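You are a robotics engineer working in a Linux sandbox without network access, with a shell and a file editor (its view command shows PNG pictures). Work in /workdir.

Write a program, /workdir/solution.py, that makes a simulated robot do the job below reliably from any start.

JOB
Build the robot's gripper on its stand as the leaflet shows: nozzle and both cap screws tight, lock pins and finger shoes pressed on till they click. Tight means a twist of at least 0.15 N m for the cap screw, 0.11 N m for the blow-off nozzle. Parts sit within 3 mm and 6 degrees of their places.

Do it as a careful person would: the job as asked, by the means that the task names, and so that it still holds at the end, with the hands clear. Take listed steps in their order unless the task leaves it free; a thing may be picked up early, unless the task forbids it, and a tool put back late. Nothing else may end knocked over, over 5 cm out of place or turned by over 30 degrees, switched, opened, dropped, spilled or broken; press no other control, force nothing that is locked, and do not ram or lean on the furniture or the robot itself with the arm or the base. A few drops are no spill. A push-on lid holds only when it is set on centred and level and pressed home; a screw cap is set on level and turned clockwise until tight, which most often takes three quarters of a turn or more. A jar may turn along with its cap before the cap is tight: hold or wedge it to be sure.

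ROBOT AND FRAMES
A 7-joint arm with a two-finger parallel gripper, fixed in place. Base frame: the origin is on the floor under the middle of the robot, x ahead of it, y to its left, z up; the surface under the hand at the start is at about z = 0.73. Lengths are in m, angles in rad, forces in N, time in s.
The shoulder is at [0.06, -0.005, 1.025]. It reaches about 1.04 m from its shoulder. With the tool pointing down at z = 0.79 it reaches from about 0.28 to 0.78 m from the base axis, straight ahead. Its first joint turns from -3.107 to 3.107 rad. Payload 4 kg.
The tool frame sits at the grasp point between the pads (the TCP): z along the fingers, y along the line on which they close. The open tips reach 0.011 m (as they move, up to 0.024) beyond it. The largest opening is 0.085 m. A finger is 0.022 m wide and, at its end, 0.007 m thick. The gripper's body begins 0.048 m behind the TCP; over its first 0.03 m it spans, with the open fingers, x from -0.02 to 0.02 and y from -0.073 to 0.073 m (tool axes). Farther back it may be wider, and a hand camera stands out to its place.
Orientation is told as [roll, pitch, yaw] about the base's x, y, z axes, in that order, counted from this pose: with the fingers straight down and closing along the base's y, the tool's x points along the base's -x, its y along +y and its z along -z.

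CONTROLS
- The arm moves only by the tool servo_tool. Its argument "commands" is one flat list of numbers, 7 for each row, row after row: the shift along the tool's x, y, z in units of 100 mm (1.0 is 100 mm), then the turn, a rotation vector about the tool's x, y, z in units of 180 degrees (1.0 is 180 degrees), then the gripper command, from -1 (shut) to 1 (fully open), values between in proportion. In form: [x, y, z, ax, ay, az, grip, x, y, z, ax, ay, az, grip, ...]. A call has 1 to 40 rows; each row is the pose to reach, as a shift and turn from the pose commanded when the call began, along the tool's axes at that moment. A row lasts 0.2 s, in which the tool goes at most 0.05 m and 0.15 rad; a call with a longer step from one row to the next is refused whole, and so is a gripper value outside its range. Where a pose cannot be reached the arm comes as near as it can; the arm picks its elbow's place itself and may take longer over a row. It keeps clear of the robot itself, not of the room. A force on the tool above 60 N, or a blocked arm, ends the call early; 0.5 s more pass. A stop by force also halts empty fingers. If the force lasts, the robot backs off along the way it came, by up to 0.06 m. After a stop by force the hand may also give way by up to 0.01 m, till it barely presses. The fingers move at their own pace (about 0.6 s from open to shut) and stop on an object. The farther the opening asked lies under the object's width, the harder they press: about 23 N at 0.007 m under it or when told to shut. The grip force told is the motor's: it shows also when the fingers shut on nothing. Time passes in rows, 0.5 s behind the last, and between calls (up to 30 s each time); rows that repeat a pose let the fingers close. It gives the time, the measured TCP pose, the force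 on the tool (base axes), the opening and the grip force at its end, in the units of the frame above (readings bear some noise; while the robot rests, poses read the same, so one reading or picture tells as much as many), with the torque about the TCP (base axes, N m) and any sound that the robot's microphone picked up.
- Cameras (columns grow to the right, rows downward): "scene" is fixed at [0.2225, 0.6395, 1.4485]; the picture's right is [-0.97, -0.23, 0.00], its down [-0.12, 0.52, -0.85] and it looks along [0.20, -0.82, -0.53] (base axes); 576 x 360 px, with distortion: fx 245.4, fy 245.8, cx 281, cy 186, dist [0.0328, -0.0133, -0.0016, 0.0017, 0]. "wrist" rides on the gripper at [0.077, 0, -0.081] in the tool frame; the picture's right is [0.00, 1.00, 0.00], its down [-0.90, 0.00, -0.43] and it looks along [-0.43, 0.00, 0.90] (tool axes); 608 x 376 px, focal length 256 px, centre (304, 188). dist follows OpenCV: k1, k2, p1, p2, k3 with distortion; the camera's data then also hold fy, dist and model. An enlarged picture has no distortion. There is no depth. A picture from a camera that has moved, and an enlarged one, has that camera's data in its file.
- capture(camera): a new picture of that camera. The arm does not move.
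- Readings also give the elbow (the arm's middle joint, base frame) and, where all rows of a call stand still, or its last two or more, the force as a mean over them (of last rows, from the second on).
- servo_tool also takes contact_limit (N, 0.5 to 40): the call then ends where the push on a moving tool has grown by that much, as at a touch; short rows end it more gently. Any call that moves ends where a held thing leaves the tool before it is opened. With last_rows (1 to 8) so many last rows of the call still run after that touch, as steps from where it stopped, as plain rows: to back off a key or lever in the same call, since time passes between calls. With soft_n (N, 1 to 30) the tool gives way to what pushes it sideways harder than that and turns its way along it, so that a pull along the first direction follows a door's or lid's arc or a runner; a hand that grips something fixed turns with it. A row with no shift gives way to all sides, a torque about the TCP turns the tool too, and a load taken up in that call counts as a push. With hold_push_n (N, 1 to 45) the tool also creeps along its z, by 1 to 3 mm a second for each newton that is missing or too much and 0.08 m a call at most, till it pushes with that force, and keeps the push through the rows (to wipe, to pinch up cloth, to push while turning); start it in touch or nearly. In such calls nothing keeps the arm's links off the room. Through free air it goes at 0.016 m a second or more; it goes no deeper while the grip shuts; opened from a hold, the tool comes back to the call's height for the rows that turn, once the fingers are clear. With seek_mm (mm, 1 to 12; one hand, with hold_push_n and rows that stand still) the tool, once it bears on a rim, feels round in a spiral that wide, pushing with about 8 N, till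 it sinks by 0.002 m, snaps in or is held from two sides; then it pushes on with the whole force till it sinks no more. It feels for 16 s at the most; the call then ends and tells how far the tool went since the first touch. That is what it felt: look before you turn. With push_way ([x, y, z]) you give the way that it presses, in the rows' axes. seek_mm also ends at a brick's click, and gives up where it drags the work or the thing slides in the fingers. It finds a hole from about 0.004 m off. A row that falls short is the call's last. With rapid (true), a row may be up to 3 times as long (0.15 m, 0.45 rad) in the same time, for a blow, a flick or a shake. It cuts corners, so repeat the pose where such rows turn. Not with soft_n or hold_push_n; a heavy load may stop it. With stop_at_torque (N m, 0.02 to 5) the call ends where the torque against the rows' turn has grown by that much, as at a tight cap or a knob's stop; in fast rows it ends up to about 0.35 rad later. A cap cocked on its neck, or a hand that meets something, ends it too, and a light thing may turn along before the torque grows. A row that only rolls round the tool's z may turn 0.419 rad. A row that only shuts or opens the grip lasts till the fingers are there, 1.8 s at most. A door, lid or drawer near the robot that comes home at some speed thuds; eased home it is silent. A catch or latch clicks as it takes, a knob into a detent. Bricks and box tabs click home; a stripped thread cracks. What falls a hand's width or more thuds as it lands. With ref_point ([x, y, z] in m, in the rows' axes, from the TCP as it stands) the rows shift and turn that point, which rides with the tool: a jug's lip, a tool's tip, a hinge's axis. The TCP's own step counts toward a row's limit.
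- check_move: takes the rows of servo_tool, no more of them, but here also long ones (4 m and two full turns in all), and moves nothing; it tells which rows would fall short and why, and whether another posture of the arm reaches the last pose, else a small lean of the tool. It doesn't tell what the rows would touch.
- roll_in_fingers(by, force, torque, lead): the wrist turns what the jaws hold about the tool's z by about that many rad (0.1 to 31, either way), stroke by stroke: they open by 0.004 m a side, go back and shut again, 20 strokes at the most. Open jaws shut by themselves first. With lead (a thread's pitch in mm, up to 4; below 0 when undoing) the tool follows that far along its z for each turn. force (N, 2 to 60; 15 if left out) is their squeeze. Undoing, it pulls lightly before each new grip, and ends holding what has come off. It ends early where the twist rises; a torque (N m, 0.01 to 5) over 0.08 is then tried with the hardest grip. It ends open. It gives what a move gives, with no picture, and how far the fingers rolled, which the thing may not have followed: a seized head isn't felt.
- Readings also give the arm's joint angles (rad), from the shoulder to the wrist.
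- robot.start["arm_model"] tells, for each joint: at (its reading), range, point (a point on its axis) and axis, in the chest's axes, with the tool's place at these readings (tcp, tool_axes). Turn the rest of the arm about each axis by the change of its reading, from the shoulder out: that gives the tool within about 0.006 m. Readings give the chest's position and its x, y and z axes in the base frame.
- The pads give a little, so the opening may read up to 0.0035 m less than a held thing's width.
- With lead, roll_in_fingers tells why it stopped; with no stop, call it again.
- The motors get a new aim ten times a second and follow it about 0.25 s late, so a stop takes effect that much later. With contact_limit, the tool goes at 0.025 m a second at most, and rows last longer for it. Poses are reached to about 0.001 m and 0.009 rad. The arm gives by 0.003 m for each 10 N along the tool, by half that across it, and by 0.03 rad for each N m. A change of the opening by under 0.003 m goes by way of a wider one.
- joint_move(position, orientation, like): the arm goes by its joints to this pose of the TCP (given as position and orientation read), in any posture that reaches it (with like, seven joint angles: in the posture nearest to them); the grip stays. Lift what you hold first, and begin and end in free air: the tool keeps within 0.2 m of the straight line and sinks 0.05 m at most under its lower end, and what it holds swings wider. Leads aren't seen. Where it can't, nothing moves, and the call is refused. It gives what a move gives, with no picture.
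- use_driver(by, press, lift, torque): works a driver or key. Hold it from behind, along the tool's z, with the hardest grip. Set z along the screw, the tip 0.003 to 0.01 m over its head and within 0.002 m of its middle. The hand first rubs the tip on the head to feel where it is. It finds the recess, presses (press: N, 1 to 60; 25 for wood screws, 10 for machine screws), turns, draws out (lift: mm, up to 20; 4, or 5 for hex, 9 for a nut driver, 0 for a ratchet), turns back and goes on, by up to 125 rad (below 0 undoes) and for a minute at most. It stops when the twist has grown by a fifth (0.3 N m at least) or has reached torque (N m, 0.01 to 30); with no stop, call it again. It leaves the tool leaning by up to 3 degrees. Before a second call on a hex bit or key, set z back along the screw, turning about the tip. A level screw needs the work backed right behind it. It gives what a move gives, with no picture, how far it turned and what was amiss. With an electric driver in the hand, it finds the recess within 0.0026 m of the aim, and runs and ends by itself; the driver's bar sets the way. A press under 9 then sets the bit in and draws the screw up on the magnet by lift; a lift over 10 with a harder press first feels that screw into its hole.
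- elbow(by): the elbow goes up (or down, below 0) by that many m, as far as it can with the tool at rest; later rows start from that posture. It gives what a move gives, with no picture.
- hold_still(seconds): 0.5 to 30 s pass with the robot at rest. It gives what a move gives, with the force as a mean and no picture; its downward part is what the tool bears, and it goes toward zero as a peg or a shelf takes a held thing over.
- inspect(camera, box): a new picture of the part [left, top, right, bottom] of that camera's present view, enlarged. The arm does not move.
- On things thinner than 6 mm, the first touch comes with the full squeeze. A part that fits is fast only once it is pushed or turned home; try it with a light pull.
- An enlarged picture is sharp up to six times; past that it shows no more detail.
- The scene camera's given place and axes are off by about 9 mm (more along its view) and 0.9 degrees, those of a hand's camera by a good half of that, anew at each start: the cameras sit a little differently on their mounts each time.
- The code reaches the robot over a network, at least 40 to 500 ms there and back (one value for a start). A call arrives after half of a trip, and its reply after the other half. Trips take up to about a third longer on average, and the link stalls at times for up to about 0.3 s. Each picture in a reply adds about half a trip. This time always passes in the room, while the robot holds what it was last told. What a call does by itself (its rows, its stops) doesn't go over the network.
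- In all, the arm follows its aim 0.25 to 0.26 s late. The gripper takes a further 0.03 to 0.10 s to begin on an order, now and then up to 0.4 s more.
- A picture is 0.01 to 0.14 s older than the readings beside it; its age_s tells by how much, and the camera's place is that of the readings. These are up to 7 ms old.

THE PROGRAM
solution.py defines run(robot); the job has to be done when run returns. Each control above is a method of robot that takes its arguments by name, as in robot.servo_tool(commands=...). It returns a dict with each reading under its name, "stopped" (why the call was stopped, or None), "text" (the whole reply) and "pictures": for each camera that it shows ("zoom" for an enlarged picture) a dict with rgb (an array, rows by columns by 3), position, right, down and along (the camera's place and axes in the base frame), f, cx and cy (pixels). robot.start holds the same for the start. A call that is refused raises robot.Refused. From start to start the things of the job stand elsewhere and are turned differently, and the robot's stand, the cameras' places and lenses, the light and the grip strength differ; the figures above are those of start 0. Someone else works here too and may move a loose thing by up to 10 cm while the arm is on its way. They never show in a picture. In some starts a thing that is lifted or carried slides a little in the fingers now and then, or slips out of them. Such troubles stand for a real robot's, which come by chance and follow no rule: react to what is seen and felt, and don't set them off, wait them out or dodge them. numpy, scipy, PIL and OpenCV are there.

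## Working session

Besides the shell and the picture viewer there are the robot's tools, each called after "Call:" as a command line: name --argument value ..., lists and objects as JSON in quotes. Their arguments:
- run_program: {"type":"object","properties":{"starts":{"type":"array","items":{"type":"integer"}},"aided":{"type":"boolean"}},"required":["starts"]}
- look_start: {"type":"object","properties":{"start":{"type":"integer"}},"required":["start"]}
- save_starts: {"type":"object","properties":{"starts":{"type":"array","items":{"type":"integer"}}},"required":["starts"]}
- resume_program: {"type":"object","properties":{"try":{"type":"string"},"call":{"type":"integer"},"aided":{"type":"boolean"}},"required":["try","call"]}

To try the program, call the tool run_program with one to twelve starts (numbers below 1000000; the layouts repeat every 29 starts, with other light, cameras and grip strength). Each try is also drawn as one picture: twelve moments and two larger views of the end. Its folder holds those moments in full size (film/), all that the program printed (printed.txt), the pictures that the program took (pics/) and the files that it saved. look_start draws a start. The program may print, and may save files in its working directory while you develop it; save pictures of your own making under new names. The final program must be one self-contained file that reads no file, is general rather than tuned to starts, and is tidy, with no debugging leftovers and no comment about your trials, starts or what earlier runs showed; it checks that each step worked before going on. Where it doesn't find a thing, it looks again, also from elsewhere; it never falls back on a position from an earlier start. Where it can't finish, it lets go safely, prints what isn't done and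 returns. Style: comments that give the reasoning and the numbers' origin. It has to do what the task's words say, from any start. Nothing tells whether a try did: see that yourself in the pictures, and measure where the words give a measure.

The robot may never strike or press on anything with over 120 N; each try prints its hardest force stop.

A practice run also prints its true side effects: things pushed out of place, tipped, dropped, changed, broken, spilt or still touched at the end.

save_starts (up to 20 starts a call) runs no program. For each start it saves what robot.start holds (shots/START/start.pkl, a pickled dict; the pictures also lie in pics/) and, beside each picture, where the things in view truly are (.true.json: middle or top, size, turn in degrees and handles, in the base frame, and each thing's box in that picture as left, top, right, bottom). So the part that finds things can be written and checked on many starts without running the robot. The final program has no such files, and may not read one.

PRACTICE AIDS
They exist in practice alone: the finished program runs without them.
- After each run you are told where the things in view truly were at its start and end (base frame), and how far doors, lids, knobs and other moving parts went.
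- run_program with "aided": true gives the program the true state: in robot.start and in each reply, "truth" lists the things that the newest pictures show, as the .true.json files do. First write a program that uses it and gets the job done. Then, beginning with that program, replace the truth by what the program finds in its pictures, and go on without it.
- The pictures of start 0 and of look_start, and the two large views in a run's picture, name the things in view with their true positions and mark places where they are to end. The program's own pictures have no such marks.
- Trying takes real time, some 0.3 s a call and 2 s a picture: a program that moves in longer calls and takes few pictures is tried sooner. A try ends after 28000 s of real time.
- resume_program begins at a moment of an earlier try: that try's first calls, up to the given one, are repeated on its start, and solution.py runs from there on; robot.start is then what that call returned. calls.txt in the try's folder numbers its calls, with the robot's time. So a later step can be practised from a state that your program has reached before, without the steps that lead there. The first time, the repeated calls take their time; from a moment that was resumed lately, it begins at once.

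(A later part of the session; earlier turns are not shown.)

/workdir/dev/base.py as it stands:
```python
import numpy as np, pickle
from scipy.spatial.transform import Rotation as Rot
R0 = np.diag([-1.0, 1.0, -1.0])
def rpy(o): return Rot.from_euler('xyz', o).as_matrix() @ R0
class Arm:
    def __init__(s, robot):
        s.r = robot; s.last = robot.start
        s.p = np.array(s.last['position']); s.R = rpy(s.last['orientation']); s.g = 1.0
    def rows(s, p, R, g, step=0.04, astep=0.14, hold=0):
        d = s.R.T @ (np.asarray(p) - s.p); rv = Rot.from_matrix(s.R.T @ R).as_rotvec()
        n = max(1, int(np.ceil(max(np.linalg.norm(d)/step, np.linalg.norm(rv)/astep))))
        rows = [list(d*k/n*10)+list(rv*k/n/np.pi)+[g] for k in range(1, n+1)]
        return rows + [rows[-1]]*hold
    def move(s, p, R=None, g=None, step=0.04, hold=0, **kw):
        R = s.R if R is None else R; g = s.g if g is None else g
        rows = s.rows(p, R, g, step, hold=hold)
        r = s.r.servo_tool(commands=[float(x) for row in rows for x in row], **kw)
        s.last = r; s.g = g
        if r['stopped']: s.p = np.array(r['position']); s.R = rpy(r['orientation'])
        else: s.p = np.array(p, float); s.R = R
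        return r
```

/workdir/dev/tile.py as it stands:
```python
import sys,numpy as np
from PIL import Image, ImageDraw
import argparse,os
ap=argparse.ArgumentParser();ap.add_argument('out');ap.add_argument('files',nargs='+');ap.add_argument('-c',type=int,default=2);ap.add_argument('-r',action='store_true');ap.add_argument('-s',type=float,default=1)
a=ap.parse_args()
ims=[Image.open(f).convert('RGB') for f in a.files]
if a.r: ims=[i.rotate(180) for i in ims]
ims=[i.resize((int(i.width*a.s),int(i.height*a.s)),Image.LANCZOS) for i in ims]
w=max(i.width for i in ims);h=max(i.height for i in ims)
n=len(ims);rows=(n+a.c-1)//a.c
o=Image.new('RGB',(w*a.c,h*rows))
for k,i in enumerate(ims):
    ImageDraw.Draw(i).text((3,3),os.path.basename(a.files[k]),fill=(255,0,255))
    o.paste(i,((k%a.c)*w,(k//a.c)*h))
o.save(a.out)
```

View /workdir/pics/l2.png

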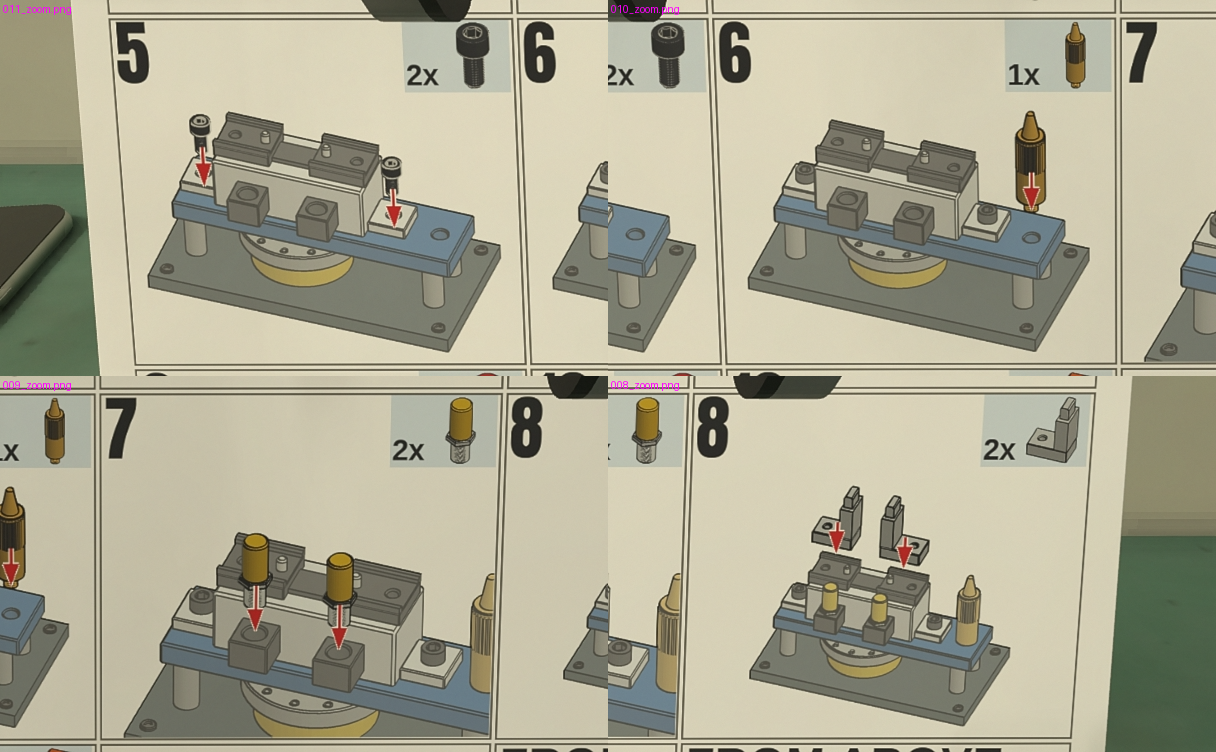

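View /workdir/pics/l3.png

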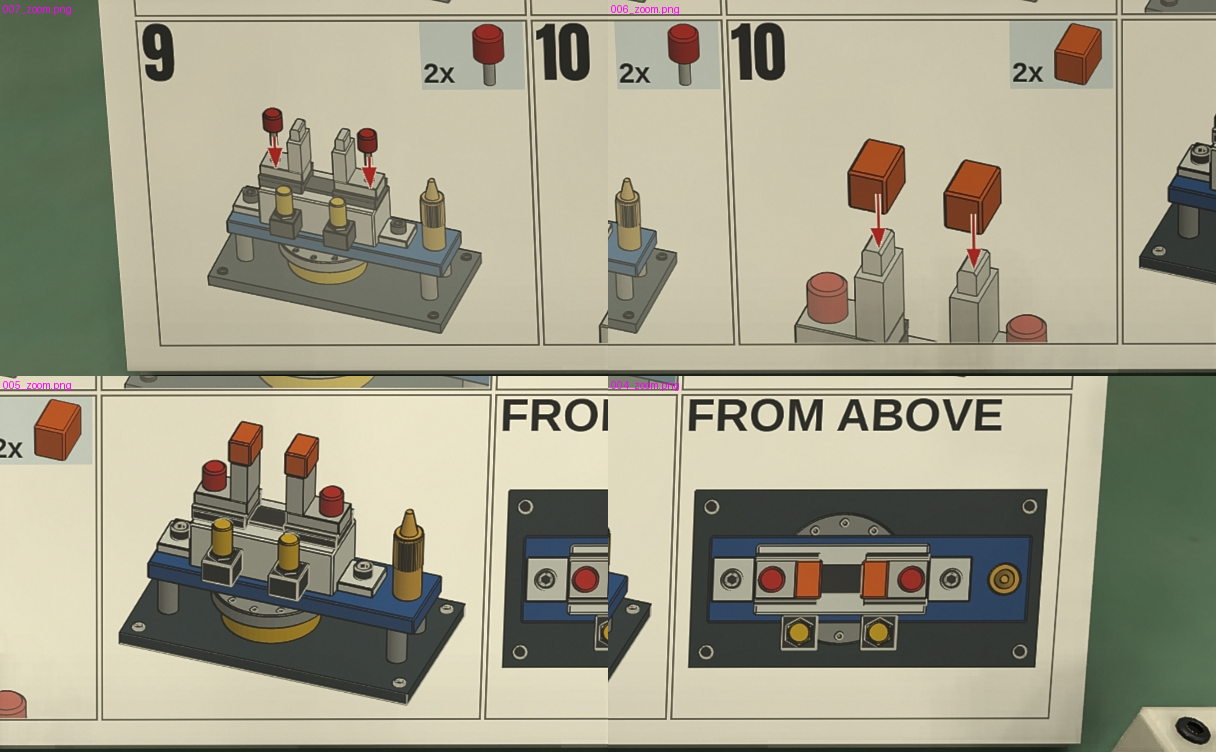

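```bash
cd /workdir; P=runs/005_start0/pics; python3 dev/tile.py pics/l1.png $P/020_zoom.png $P/019_zoom.png $P/018_zoom.png $P/017_zoom.png $P/016_wrist.png $P/014_wrist.png -r
```

```text
(no output)
```

View /workdir/pics/l1.png

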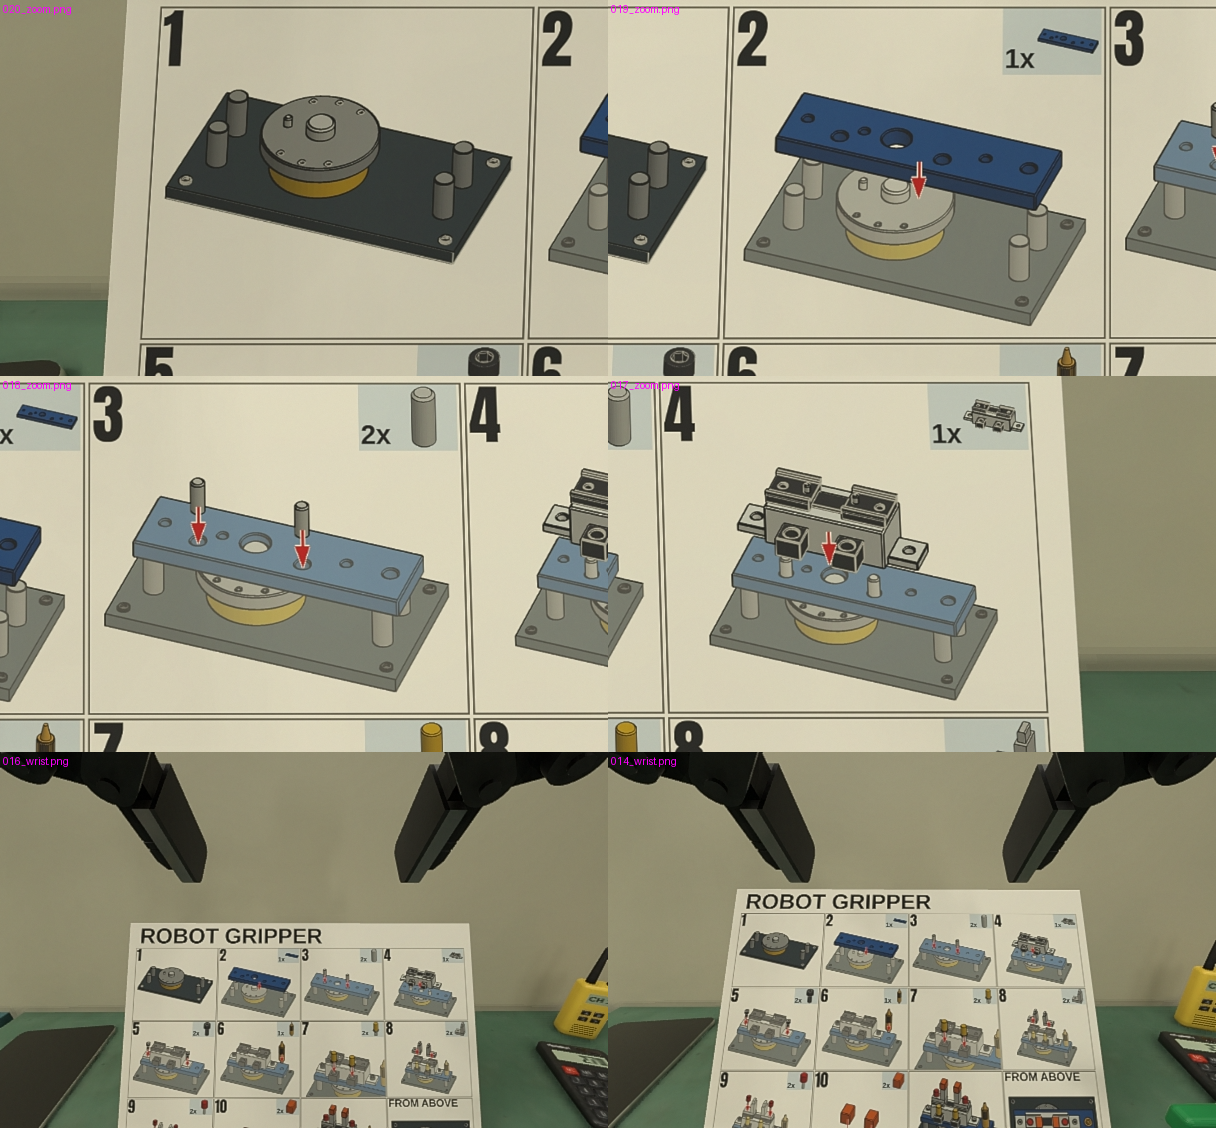

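```bash
cd /workdir; cat > dev/stats.py <<'E'
import json,collections
allk=set()
for s in range(29):
    T={}
    for c in ('scene','wrist'):
        for t in json.load(open(f'shots/{s}/pics/000_{c}.true.json'))['things']:
            T[(t['name'],tuple(t['centre']))]=t; allk|=set(t)
    print('start',s,len(T))
    L=sorted(T.values(),key=lambda t:t['name'])
    print('  '+'; '.join(f"{t['name'].split()[-1]} {t['centre'][0]*1000:.0f},{t['centre'][1]*1000:.0f},{t['centre'][2]*1000:.0f} y{t['yaw']:.0f}"+(f" TILT{t['tilt']}" if t['tilt'] else '') for t in L))
print(allk)
E
python3 dev/stats.py
```

```text
start 0 16
  plate 487,-420,737 y37; nozzle 653,169,788 y-90; screw 714,325,735 y-142 TILT79; screw 637,-78,753 y95; shoe 600,261,767 y-24; shoe 627,206,767 y-177; body 588,-236,756 y81; finger 415,-54,758 y178; finger 694,-296,758 y-95; sensor 719,208,751 y-109; sensor 742,43,751 y175; pin 740,303,747 y100; pin 494,68,747 y143; dowel 593,122,743 y72; dowel 582,342,743 y19; key 748,-235,796 y-90
start 1 16
  plate 587,-189,737 y-10; nozzle 653,219,788 y-90; screw 611,-32,753 y158; screw 542,-76,743 y-40; shoe 634,265,767 y-95; shoe 567,227,767 y97; body 602,-341,756 y72; finger 728,-275,758 y112; finger 775,-87,758 y30; sensor 710,198,751 y93; sensor 479,168,751 y-80; pin 780,55,747 y-43; pin 738,288,747 y2; dowel 515,40,743 y-145; dowel 705,159,743 y94; key 748,-185,796 y-90
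start 2 15
  plate 434,10,737 y-135; nozzle 653,269,788 y-90; screw 695,382,743 y-96; screw 755,330,743 y28; shoe 570,333,767 y18; shoe 562,288,767 y-106; body 654,-77,756 y-123; finger 834,-207,758 y51; finger 599,-293,758 y-131; sensor 663,199,751 y-150; sensor 513,140,751 y-159; pin 484,206,747 y-131; pin 709,200,747 y50; dowel 713,133,743 y-8; key 748,-135,796 y-90
start 3 16
  plate 431,-280,737 y12; nozzle 653,119,788 y-90; screw 446,-89,743 y144; screw 527,-201,743 y65; shoe 601,149,767 y163; shoe 555,198,767 y-5; body 760,-141,756 y103; finger 583,-423,758 y-61; finger 514,-519,758 y83; sensor 714,236,751 y47; sensor 468,-23,751 y44; pin 750,99,747 y-113; pin 702,76,747 y-108; dowel 495,99,743 y43; dowel 502,165,743 y178; key 748,-285,796 y-90
start 4 15
  plate 351,-118,737 y-79; nozzle 653,269,788 y-90; screw 620,15,753 y-122; screw 515,-75,743 y-21; shoe 632,389,767 y27; shoe 573,326,767 y53; body 610,-131,756 y-87; finger 527,-14,758 y-13; finger 663,-280,758 y47; sensor 733,392,751 y24; sensor 751,162,751 y-57; pin 427,253,747 y-117; pin 431,356,747 y60; dowel 465,342,743 y-29; dowel 479,75,743 y149
start 5 16
  plate 420,-384,737 y80; nozzle 653,119,788 y-90; screw 616,-144,753 y-68; screw 471,7,743 y86; shoe 605,215,767 y114; shoe 651,229,767 y-29; body 654,-285,756 y-64; finger 623,-448,758 y71; finger 485,-159,758 y122; sensor 555,326,751 y163; sensor 477,143,751 y70; pin 516,-49,747 y106; pin 519,148,747 y-150; dowel 632,50,743 y179; dowel 461,-21,743 y-17; key 748,-285,796 y-90
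start 6 15
  plate 529,-187,737 y-178; nozzle 653,219,788 y-90; screw 731,161,743 y-151; screw 614,109,753 y-44; shoe 588,218,767 y-140; shoe 623,314,767 y163; body 627,-443,756 y-25; finger 661,-132,758 y-103; finger 701,-322,758 y-114; sensor 605,150,751 y33; sensor 568,420,751 y-35; pin 668,132,758 y-111; pin 477,452,738 y23 TILT90; dowel 498,62,743 y142; dowel 477,121,743 y170
start 7 15
  plate 736,31,737 y107; nozzle 653,219,788 y-90; screw 701,251,735 y139 TILT79; screw 637,-10,753 y58; shoe 644,330,767 y-23; shoe 584,308,767 y-30; body 618,-211,756 y55; finger 479,-93,758 y-93; finger 731,-376,758 y-55; sensor 567,-37,748 y70 TILT93; sensor 697,386,751 y-150; pin 530,407,747 y-157; pin 460,416,747 y-174; dowel 740,274,743 y-79; key 748,-185,796 y-90
start 8 16
  plate 680,-364,737 y-97; nozzle 703,219,788 y-90; screw 528,306,743 y-99; screw 778,197,743 y151; shoe 653,320,767 y76; shoe 707,319,767 y176; body 713,-115,758 y-128 TILT2; finger 764,-440,758 y-28; finger 816,-311,758 y68; sensor 530,414,751 y-61; sensor 552,18,751 y105; pin 781,153,738 y-68 TILT90; pin 769,18,747 y-16; dowel 772,82,743 y-51; dowel 653,421,743 y53; key 798,-185,796 y-90
start 9 15
  plate 448,-72,737 y127; nozzle 653,69,788 y-90; screw 644,27,743 y37; screw 606,3,743 y-120; shoe 564,73,767 y-60; shoe 619,85,767 y171; body 756,-69,756 y74; finger 386,-323,758 y69; finger 626,-461,758 y163; sensor 500,-109,765 y-66; sensor 536,-65,751 y6; pin 710,163,738 y-90 TILT90; pin 644,255,747 y-87; dowel 674,269,743 y84; dowel 468,-94,757 y82
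start 10 11
  plate 417,-321,737 y-57; nozzle 653,119,788 y-90; shoe 555,132,767 y-101; shoe 586,55,739 y-167 TILT180; body 642,-266,756 y71; finger 773,-196,758 y26; finger 892,-363,758 y53; sensor 513,284,751 y-102; sensor 732,38,751 y121; pin 829,229,747 y155; pin 729,144,747 y-20
start 11 15
  plate 488,-279,737 y-125; nozzle 703,219,788 y-90; screw 758,109,743 y100; shoe 620,241,767 y118; shoe 622,288,767 y89; body 457,-56,756 y85; finger 691,-90,758 y-173; finger 660,-274,758 y52; sensor 584,-51,751 y-85; sensor 508,287,751 y135; pin 571,295,755 y45 TILT11; pin 517,232,747 y34; dowel 793,275,743 y156; dowel 638,3,753 y-64; key 798,-185,796 y-90
start 12 16
  plate 426,-345,737 y-63; nozzle 653,119,788 y-90; screw 709,103,743 y67; screw 553,333,743 y-10; shoe 649,159,767 y81; shoe 595,160,767 y-1; body 613,-247,756 y-22; finger 580,-439,758 y43; finger 760,-147,758 y129; sensor 744,-35,751 y167; sensor 492,272,751 y129; pin 496,-114,747 y-43; pin 493,178,747 y58; dowel 513,72,743 y24; dowel 651,63,743 y-170; key 748,-285,796 y-90
start 13 16
  plate 124,-696,737 y157; nozzle 617,-307,788 y-135; screw 645,-81,743 y95; screw 516,-466,743 y65; shoe 650,-198,767 y-167; shoe 579,-231,767 y-108; body 363,-298,756 y-125; finger 321,-456,758 y-33; finger 283,-497,758 y0; sensor 386,-475,761 y28; sensor 619,-105,751 y-20; pin 503,-244,756 y-159 TILT4; pin 742,-282,747 y154; dowel 707,-338,743 y111; dowel 727,-123,743 y127; key 398,-660,796 y-135
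start 14 15
  plate 557,-382,737 y15; nozzle 653,69,788 y-90; screw 656,-71,753 y85; screw 779,-187,743 y15; shoe 639,128,767 y-95; shoe 593,167,767 y-159; body 469,-248,756 y-15; finger 675,-290,758 y-79; finger 845,-407,758 y144; sensor 709,63,751 y71; sensor 722,122,738 y-85 TILT93; pin 784,-27,747 y107; pin 630,-21,758 y-125; dowel 606,257,743 y139; dowel 516,-68,743 y132
start 15 14
  plate 522,-249,737 y-120; nozzle 653,169,788 y-90; screw 499,-44,743 y30; screw 639,-119,753 y-119; shoe 596,242,767 y-82; shoe 660,226,767 y15; body 654,-251,756 y-96; finger 669,-431,758 y-73; finger 879,-291,758 y45; sensor 776,112,751 y-58; sensor 604,399,751 y-176; pin 464,276,747 y-148; pin 445,151,747 y131; dowel 532,-48,743 y135
start 16 15
  plate 648,-420,737 y-120; nozzle 703,69,788 y-90; screw 559,112,743 y-28; screw 600,-191,743 y25; shoe 688,195,767 y107; shoe 672,125,767 y-137; body 510,-355,756 y-91; finger 721,-280,758 y29; finger 815,-424,758 y163; sensor 625,-3,751 y49; sensor 538,-200,751 y47; pin 750,-99,747 y118; pin 672,-192,758 y133; dowel 798,144,743 y54; key 798,-335,796 y-90
start 17 15
  plate 424,-52,737 y2; nozzle 653,219,788 y-90; screw 684,80,743 y17; screw 500,14,743 y72; shoe 648,304,767 y36; shoe 602,202,767 y-125; body 651,-220,756 y-86; finger 753,94,758 y-31; finger 565,-360,758 y-19; sensor 700,276,751 y-133; sensor 644,147,751 y-156; pin 515,232,747 y68; pin 542,394,747 y-12; dowel 582,410,743 y-8; dowel 582,-2,753 y-12
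start 18 16
  plate 384,-221,737 y60; nozzle 653,169,788 y-90; screw 483,-74,743 y-108; screw 481,191,743 y-87; shoe 646,228,767 y90; shoe 572,283,767 y-112; body 674,-383,756 y98; finger 591,-374,758 y-10; finger 653,-211,758 y-20; sensor 536,374,751 y-62; sensor 775,-99,751 y80; pin 749,44,747 y-15; pin 577,132,756 y-154 TILT7; dowel 751,85,743 y-7; dowel 594,357,743 y-166; key 748,-235,796 y-90
start 19 14
  plate 404,-72,737 y-16; nozzle 653,219,788 y-90; screw 570,26,753 y-140; shoe 613,317,767 y161; shoe 655,321,767 y-170; body 579,-429,756 y-31; finger 431,-227,758 y170; finger 621,-215,758 y107; sensor 708,105,751 y-58; sensor 721,260,751 y-53; pin 460,25,747 y-177; pin 695,-11,747 y-67; dowel 570,56,753 y40; dowel 601,128,753 y124
start 20 16
  plate 339,-299,737 y47; nozzle 581,-342,788 y-135; screw 579,-135,743 y-164; screw 452,-297,743 y152; shoe 534,-277,767 y135; shoe 615,-260,767 y110; body 130,-722,756 y144; finger 220,-673,758 y149; finger 438,-588,758 y94; sensor 467,-397,761 y179; sensor 331,-247,751 y37; pin 489,-242,747 y34; pin 738,-374,747 y82; dowel 507,-411,753 y-63; dowel 328,-309,742 y138 TILT45; key 363,-695,796 y-135
start 21 16
  plate 390,-210,737 y-144; nozzle 653,69,788 y-90; screw 711,-191,743 y64; screw 632,-183,753 y-122; shoe 606,207,767 y99; shoe 604,104,767 y134; body 637,-408,756 y-80; finger 786,-190,758 y66; finger 903,-452,758 y-172; sensor 510,-14,751 y-2; sensor 507,84,751 y80; pin 691,309,747 y-173; pin 588,25,747 y-13; dowel 497,114,743 y-51; dowel 626,-56,753 y91; key 748,-335,796 y-90
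start 22 16
  plate 439,-344,737 y91; nozzle 653,219,788 y-90; screw 702,77,743 y-58; screw 530,171,743 y28; shoe 553,258,767 y145; shoe 613,242,767 y110; body 707,-351,756 y-58; finger 432,-52,758 y117; finger 544,-104,758 y0; sensor 514,301,751 y-107; sensor 714,318,738 y112 TILT93; pin 698,6,747 y-7; pin 502,85,747 y129; dowel 740,265,743 y60; dowel 616,422,743 y-25; key 748,-185,796 y-90
start 23 14
  plate 473,-45,737 y-77; nozzle 653,219,788 y-90; screw 457,-9,757 y110; shoe 610,283,767 y105; shoe 557,221,767 y-163; body 616,-259,756 y-32; finger 713,-408,758 y170; finger 477,-417,758 y-41; sensor 530,25,751 y-136; sensor 486,195,751 y6; pin 486,97,747 y-145; pin 724,159,747 y92; dowel 727,307,743 y156; dowel 719,250,743 y-27
start 24 16
  plate 505,-268,737 y-174; nozzle 753,169,788 y-90; screw 784,106,743 y-9; screw 555,203,743 y122; shoe 715,254,767 y-46; shoe 669,208,767 y-96; body 607,-119,756 y-63; finger 855,-365,758 y167; finger 838,-419,758 y-50; sensor 789,-32,751 y-8; sensor 730,-131,751 y-134; pin 605,81,747 y140; pin 561,376,747 y-60; dowel 595,156,743 y-26; dowel 711,117,743 y14; key 848,-235,796 y-90
start 25 16
  plate 546,-375,737 y81; nozzle 653,219,788 y-90; screw 614,99,745 y46 TILT80; screw 580,-99,743 y154; shoe 642,328,767 y-61; shoe 589,269,767 y148; body 667,-166,756 y-107; finger 558,-150,758 y-143; finger 764,-273,758 y-70; sensor 526,87,751 y23; sensor 630,152,751 y28; pin 710,50,747 y169; pin 730,199,747 y138; dowel 739,162,743 y-71; dowel 527,-9,743 y-3; key 748,-185,796 y-90
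start 26 15
  plate 593,-293,737 y-165; nozzle 653,169,788 y-90; screw 479,209,743 y-105; screw 486,-8,743 y-131; shoe 640,260,767 y-68; shoe 607,214,767 y-77; body 711,-61,758 y-66 TILT2; finger 602,-405,758 y-177; finger 742,-365,758 y-178; sensor 523,-45,751 y123; sensor 724,274,751 y-124; pin 512,287,747 y117; pin 400,286,747 y-172; dowel 527,41,743 y-26; dowel 537,88,743 y143
start 27 16
  plate 488,-235,737 y-83; nozzle 653,169,788 y-90; screw 596,-89,753 y134; screw 493,-104,743 y6; shoe 617,264,767 y-100; shoe 651,203,767 y-85; body 692,-29,758 y-97 TILT2; finger 641,-443,758 y-35; finger 493,10,758 y63; sensor 482,272,738 y-99 TILT93; sensor 694,199,751 y-151; pin 409,91,747 y7; pin 542,-26,747 y-92; dowel 589,388,743 y-140; dowel 459,218,743 y-75; key 748,-235,796 y-90
start 28 15
  plate 535,-312,737 y-98; nozzle 753,119,788 y-90; screw 683,-102,753 y157; screw 698,-185,735 y46 TILT80; shoe 744,228,767 y-121; shoe 679,133,767 y-154; body 833,-67,756 y-88; finger 656,-231,758 y17; finger 737,-269,758 y81; sensor 562,-120,751 y-105; sensor 603,61,751 y-103; pin 785,84,756 y115 TILT4; pin 724,286,756 y-80 TILT1; dowel 646,342,743 y-109; key 848,-285,796 y-90
{'box', 'tilt', 'centre', 'foot_top_z', 'name', 'size', 'yaw'}
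```

```bash
cd /workdir; S=shots; python3 dev/tile.py pics/m.png $S/13/pics/000_wrist.png $S/13/pics/000_scene.png $S/20/pics/000_wrist.png $S/20/pics/000_scene.png $S/9/pics/000_wrist.png $S/21/pics/000_wrist.png  $S/24/pics/000_wrist.png $S/28/pics/000_wrist.png
```

```text
(no output)
```

View /workdir/pics/m.png

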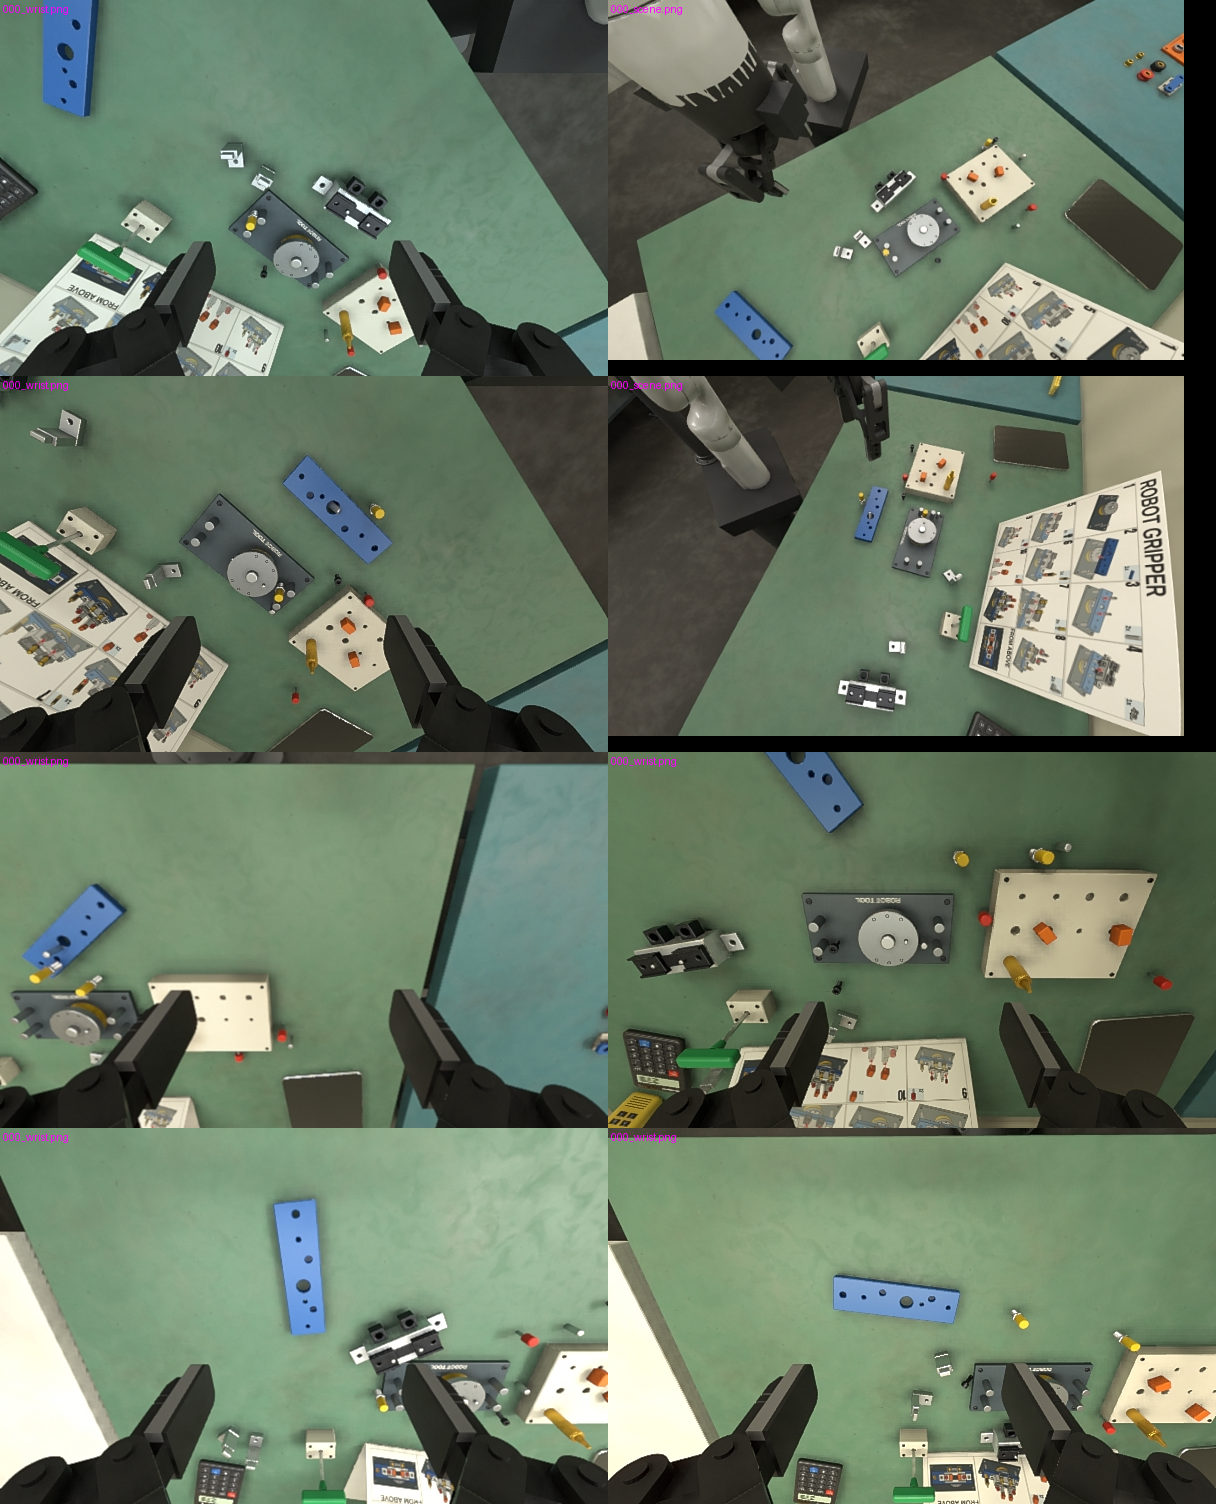

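```bash
cd /workdir; cat >> dev/base.py <<'E'
def proj(pic, P):
    d = np.asarray(P) - pic['position']
    return np.array([pic['cx']+pic['f']*d@pic['right']/(d@pic['along']), pic['cy']+pic['f']*d@pic['down']/(d@pic['along'])])
CP = np.array([0.077,0,-0.081]); CA=np.array([-0.4303,0,0.9027]); CR=np.array([0,1.0,0]); CD=np.cross(CA,CR)
def view(a, robot, P, yaw, pitch, dist, size, full=False):
    R = Rot.from_euler('z',yaw).as_matrix() @ rpy([0,pitch,0])
    p = np.asarray(P) - R@CA*dist - R@CP
    if np.linalg.norm(p-a.p)>0.1:
        a.move([a.p[0],a.p[1],max(a.p[2],0.92)]); a.move([p[0],p[1],max(p[2],0.92)],R)
    r=a.move(p,R,hold=2)
    w = size/dist*256.5/2; w=max(w,304/6); h=w*376/608
    if full: robot.capture(camera='wrist')
    return robot.inspect(camera='wrist', box=[int(304-w),int(188-h),int(304+w),int(188+h)])
E
cat dev/base.py > solution.py; cat >> solution.py <<'E'
def run(robot):
    a = Arm(robot)
    print(robot.start['truth'])
    S=[0.61,0.0,0.76]
    for yaw,pitch in [(0,0.445),(0,0),(0.9,0),(-0.9,0),(0,-0.4)]:
        r=view(a,robot,S,yaw,pitch,0.26,0.24)
    print(r['truth'])
    for yaw,pitch in [(0,0.445),(0,-0.3),(1.2,-0.1),(-1.2,-0.1)]:
        view(a,robot,[0.588,-0.236,0.756],yaw,pitch,0.22,0.18)
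    for yaw,pitch in [(0,0.445),(0,-0.2)]:
        view(a,robot,[0.487, -0.42, 0.737],yaw-0.925,pitch,0.22,0.22)
    for yaw,pitch in [(0,0.445),(1.57,-0.3),(-1.57,-0.3),(0,-0.3)]:
        view(a,robot,[0.415, -0.054, 0.758],yaw,pitch,0.19,0.11)
E
```

```text
(no output)
```

Call:
run_program --starts '[0]' --aided true

```text
start 0: the program ran to its end; ended at 59 s after 38 calls; force stops 0; side effects: none; picture: runs/006_start0/film.png
truly, at the start (base frame, m): adapter plate middle [0.487, -0.42, 0.737], turned 37.0 degrees; gripper body middle [0.588, -0.236, 0.756], turned 81.0 degrees; steel dowel middle [0.593, 0.122, 0.743], turned 72.0 degrees; jaw sensor middle [0.719, 0.208, 0.751], turned -109.0 degrees; gripper finger middle [0.415, -0.054, 0.758], turned 178.0 degrees; steel dowel middle [0.582, 0.342, 0.743], turned 19.0 degrees; jaw sensor middle [0.742, 0.043, 0.751], turned 175.0 degrees; gripper finger middle [0.694, -0.296, 0.758], turned -95.0 degrees; cap screw middle [0.714, 0.325, 0.735], turned -142.0 degrees; lock pin middle [0.74, 0.303, 0.747], turned 100.0 degrees; finger shoe middle [0.6, 0.261, 0.767], turned -24.0 degrees; cap screw middle [0.637, -0.078, 0.753], turned 95.0 degrees; lock pin middle [0.494, 0.068, 0.747], turned 143.0 degrees; finger shoe middle [0.627, 0.206, 0.767], turned -177.0 degrees; blow-off nozzle middle [0.653, 0.169, 0.788], turned -90.0 degrees; t-handle hex key middle [0.748, -0.235, 0.796], turned -90.0 degrees
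truly, at the end (base frame, m): adapter plate middle [0.487, -0.42, 0.737], turned 37.0 degrees; gripper body middle [0.588, -0.236, 0.756], turned 81.0 degrees; steel dowel middle [0.593, 0.122, 0.743], turned 72.0 degrees; jaw sensor middle [0.719, 0.208, 0.751], turned -109.0 degrees; gripper finger middle [0.395, -0.081, 0.742], turned -166.0 degrees; steel dowel middle [0.582, 0.342, 0.743], turned 19.0 degrees; jaw sensor middle [0.742, 0.043, 0.751], turned 175.0 degrees; gripper finger middle [0.694, -0.296, 0.758], turned -95.0 degrees; cap screw middle [0.714, 0.325, 0.735], turned -142.0 degrees; lock pin middle [0.74, 0.303, 0.747], turned 100.0 degrees; finger shoe middle [0.6, 0.261, 0.767], turned -24.0 degrees; cap screw middle [0.637, -0.078, 0.753], turned 95.0 degrees; lock pin middle [0.494, 0.068, 0.747], turned 143.0 degrees; finger shoe middle [0.627, 0.206, 0.767], turned -177.0 degrees; blow-off nozzle middle [0.653, 0.169, 0.788], turned -90.0 degrees; t-handle hex key middle [0.748, -0.235, 0.796], turned -90.0 degrees
 'yaw': -90.0, 'tilt': 0, 'foot_top_z': [0.747, 0.83]}, {'name': 't-handle hex key', 'centre': [0.748, -0.235, 0.796], 'size': [0.072, 0.018, 0.124], 'yaw': -90.0, 'tilt': 0, 'foot_top_z': [0.734, 0.858]}]
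[{'name': 'adapter plate', 'centre': [0.487, -0.42, 0.737], 'size': [0.193, 0.054, 0.014], 'yaw': 37.0, 'tilt': 0, 'foot_top_z': [0.73, 0.744]}, {'name': 'gripper body', 'centre': [0.588, -0.236, 0.756], 'size': [0.156, 0.066, 0.053], 'yaw': 81.0, 'tilt': 0, 'foot_top_z': [0.73, 0.783]}, {'name': 'steel dowel', 'centre': [0.593, 0.122, 0.743], 'size': [0.01, 0.01, 0.026], 'yaw': 72.0, 'tilt': 0, 'foot_top_z': [0.73, 0.756]}, {'name': 'jaw sensor', 'centre': [0.719, 0.208, 0.751], 'size': [0.016, 0.018, 0.043], 'yaw': -109.0, 'tilt': 0, 'foot_top_z': [0.73, 0.773]}, {'name': 'gripper finger', 'centre': [0.415, -0.054, 0.758], 'size': [0.038, 0.024, 0.056], 'yaw': 178.0, 'tilt': 0, 'foot_top_z': [0.73, 0.786]}, {'name': 'steel dowel', 'centre': [0.582, 0.342, 0.743], 'size': [0.01, 0.01, 0.026], 'yaw': 19.0, 'tilt': 0, 'foot_top_z': [0.73, 0.756]}, {'name': 'jaw sensor', 'centre': [0.742, 0.043, 0.751], 'size': [0.016, 0.018, 0.043], 'yaw': 175.0, 'tilt': 0, 'foot_top_z': [0.73, 0.773]}, {'name': 'gripper finger', 'centre': [0.694, -0.296, 0.758], 'size': [0.038, 0.024, 0.056], 'yaw': -95.0, 'tilt': 0, 'foot_top_z': [0.73, 0.786]}, {'name': 'cap screw', 'centre': [0.714, 0.325, 0.735], 'size': [0.013, 0.013, 0.026], 'yaw': -142.0, 'tilt': 79, 'foot_top_z': [0.725, 0.746]}, {'name': 'lock pin', 'centre': [0.74, 0.303, 0.747], 'size': [0.016, 0.016, 0.035], 'yaw': 100.0, 'tilt': 0, 'foot_top_z': [0.73, 0.765]}, {'name': 'finger shoe', 'centre': [0.6, 0.261, 0.767], 'size': [0.016, 0.024, 0.019], 'yaw': -24.0, 'tilt': 0, 'foot_top_z': [0.758, 0.777]}, {'name': 'cap screw', 'centre': [0.637, -0.078, 0.753], 'size': [0.013, 0.013, 0.026], 'yaw': 95.0, 'tilt': 0, 'foot_top_z': [0.74, 0.766]}, {'name': 'lock pin', 'centre': [0.494, 0.068, 0.747], 'size': [0.016, 0.016, 0.035], 'yaw':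 143.0, 'tilt': 0, 'foot_top_z': [0.73, 0.765]}, {'name': 'finger shoe', 'centre': [0.627, 0.206, 0.767], 'size': [0.016, 0.024, 0.019], 'yaw': -177.0, 'tilt': 0, 'foot_top_z': [0.758, 0.777]}, {'name': 'blow-off nozzle', 'centre': [0.653, 0.169, 0.788], 'size': [0.02, 0.02, 0.083], 'yaw': -90.0, 'tilt': 0, 'foot_top_z': [0.747, 0.83]}, {'name': 't-handle hex key', 'centre': [0.748, -0.235, 0.796], 'size': [0.072, 0.018, 0.124], 'yaw': -90.0, 'tilt': 0, 'foot_top_z': [0.734, 0.858]}]
```

```bash
cd /workdir; P=runs/006_start0/pics; ls $P/*zoom.png | tr '\n' ' '; F=($(ls $P/*zoom.png)); python3 dev/tile.py pics/a.png ${F[@]:0:6};  python3 dev/tile.py pics/b.png ${F[@]:6:9}
```

```text
runs/006_start0/pics/004_zoom.png runs/006_start0/pics/007_zoom.png runs/006_start0/pics/009_zoom.png runs/006_start0/pics/012_zoom.png runs/006_start0/pics/014_zoom.png runs/006_start0/pics/019_zoom.png runs/006_start0/pics/021_zoom.png runs/006_start0/pics/024_zoom.png runs/006_start0/pics/026_zoom.png runs/006_start0/pics/031_zoom.png runs/006_start0/pics/034_zoom.png runs/006_start0/pics/038_zoom.png runs/006_start0/pics/041_zoom.png runs/006_start0/pics/044_zoom.png runs/006_start0/pics/047_zoom.png 
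```

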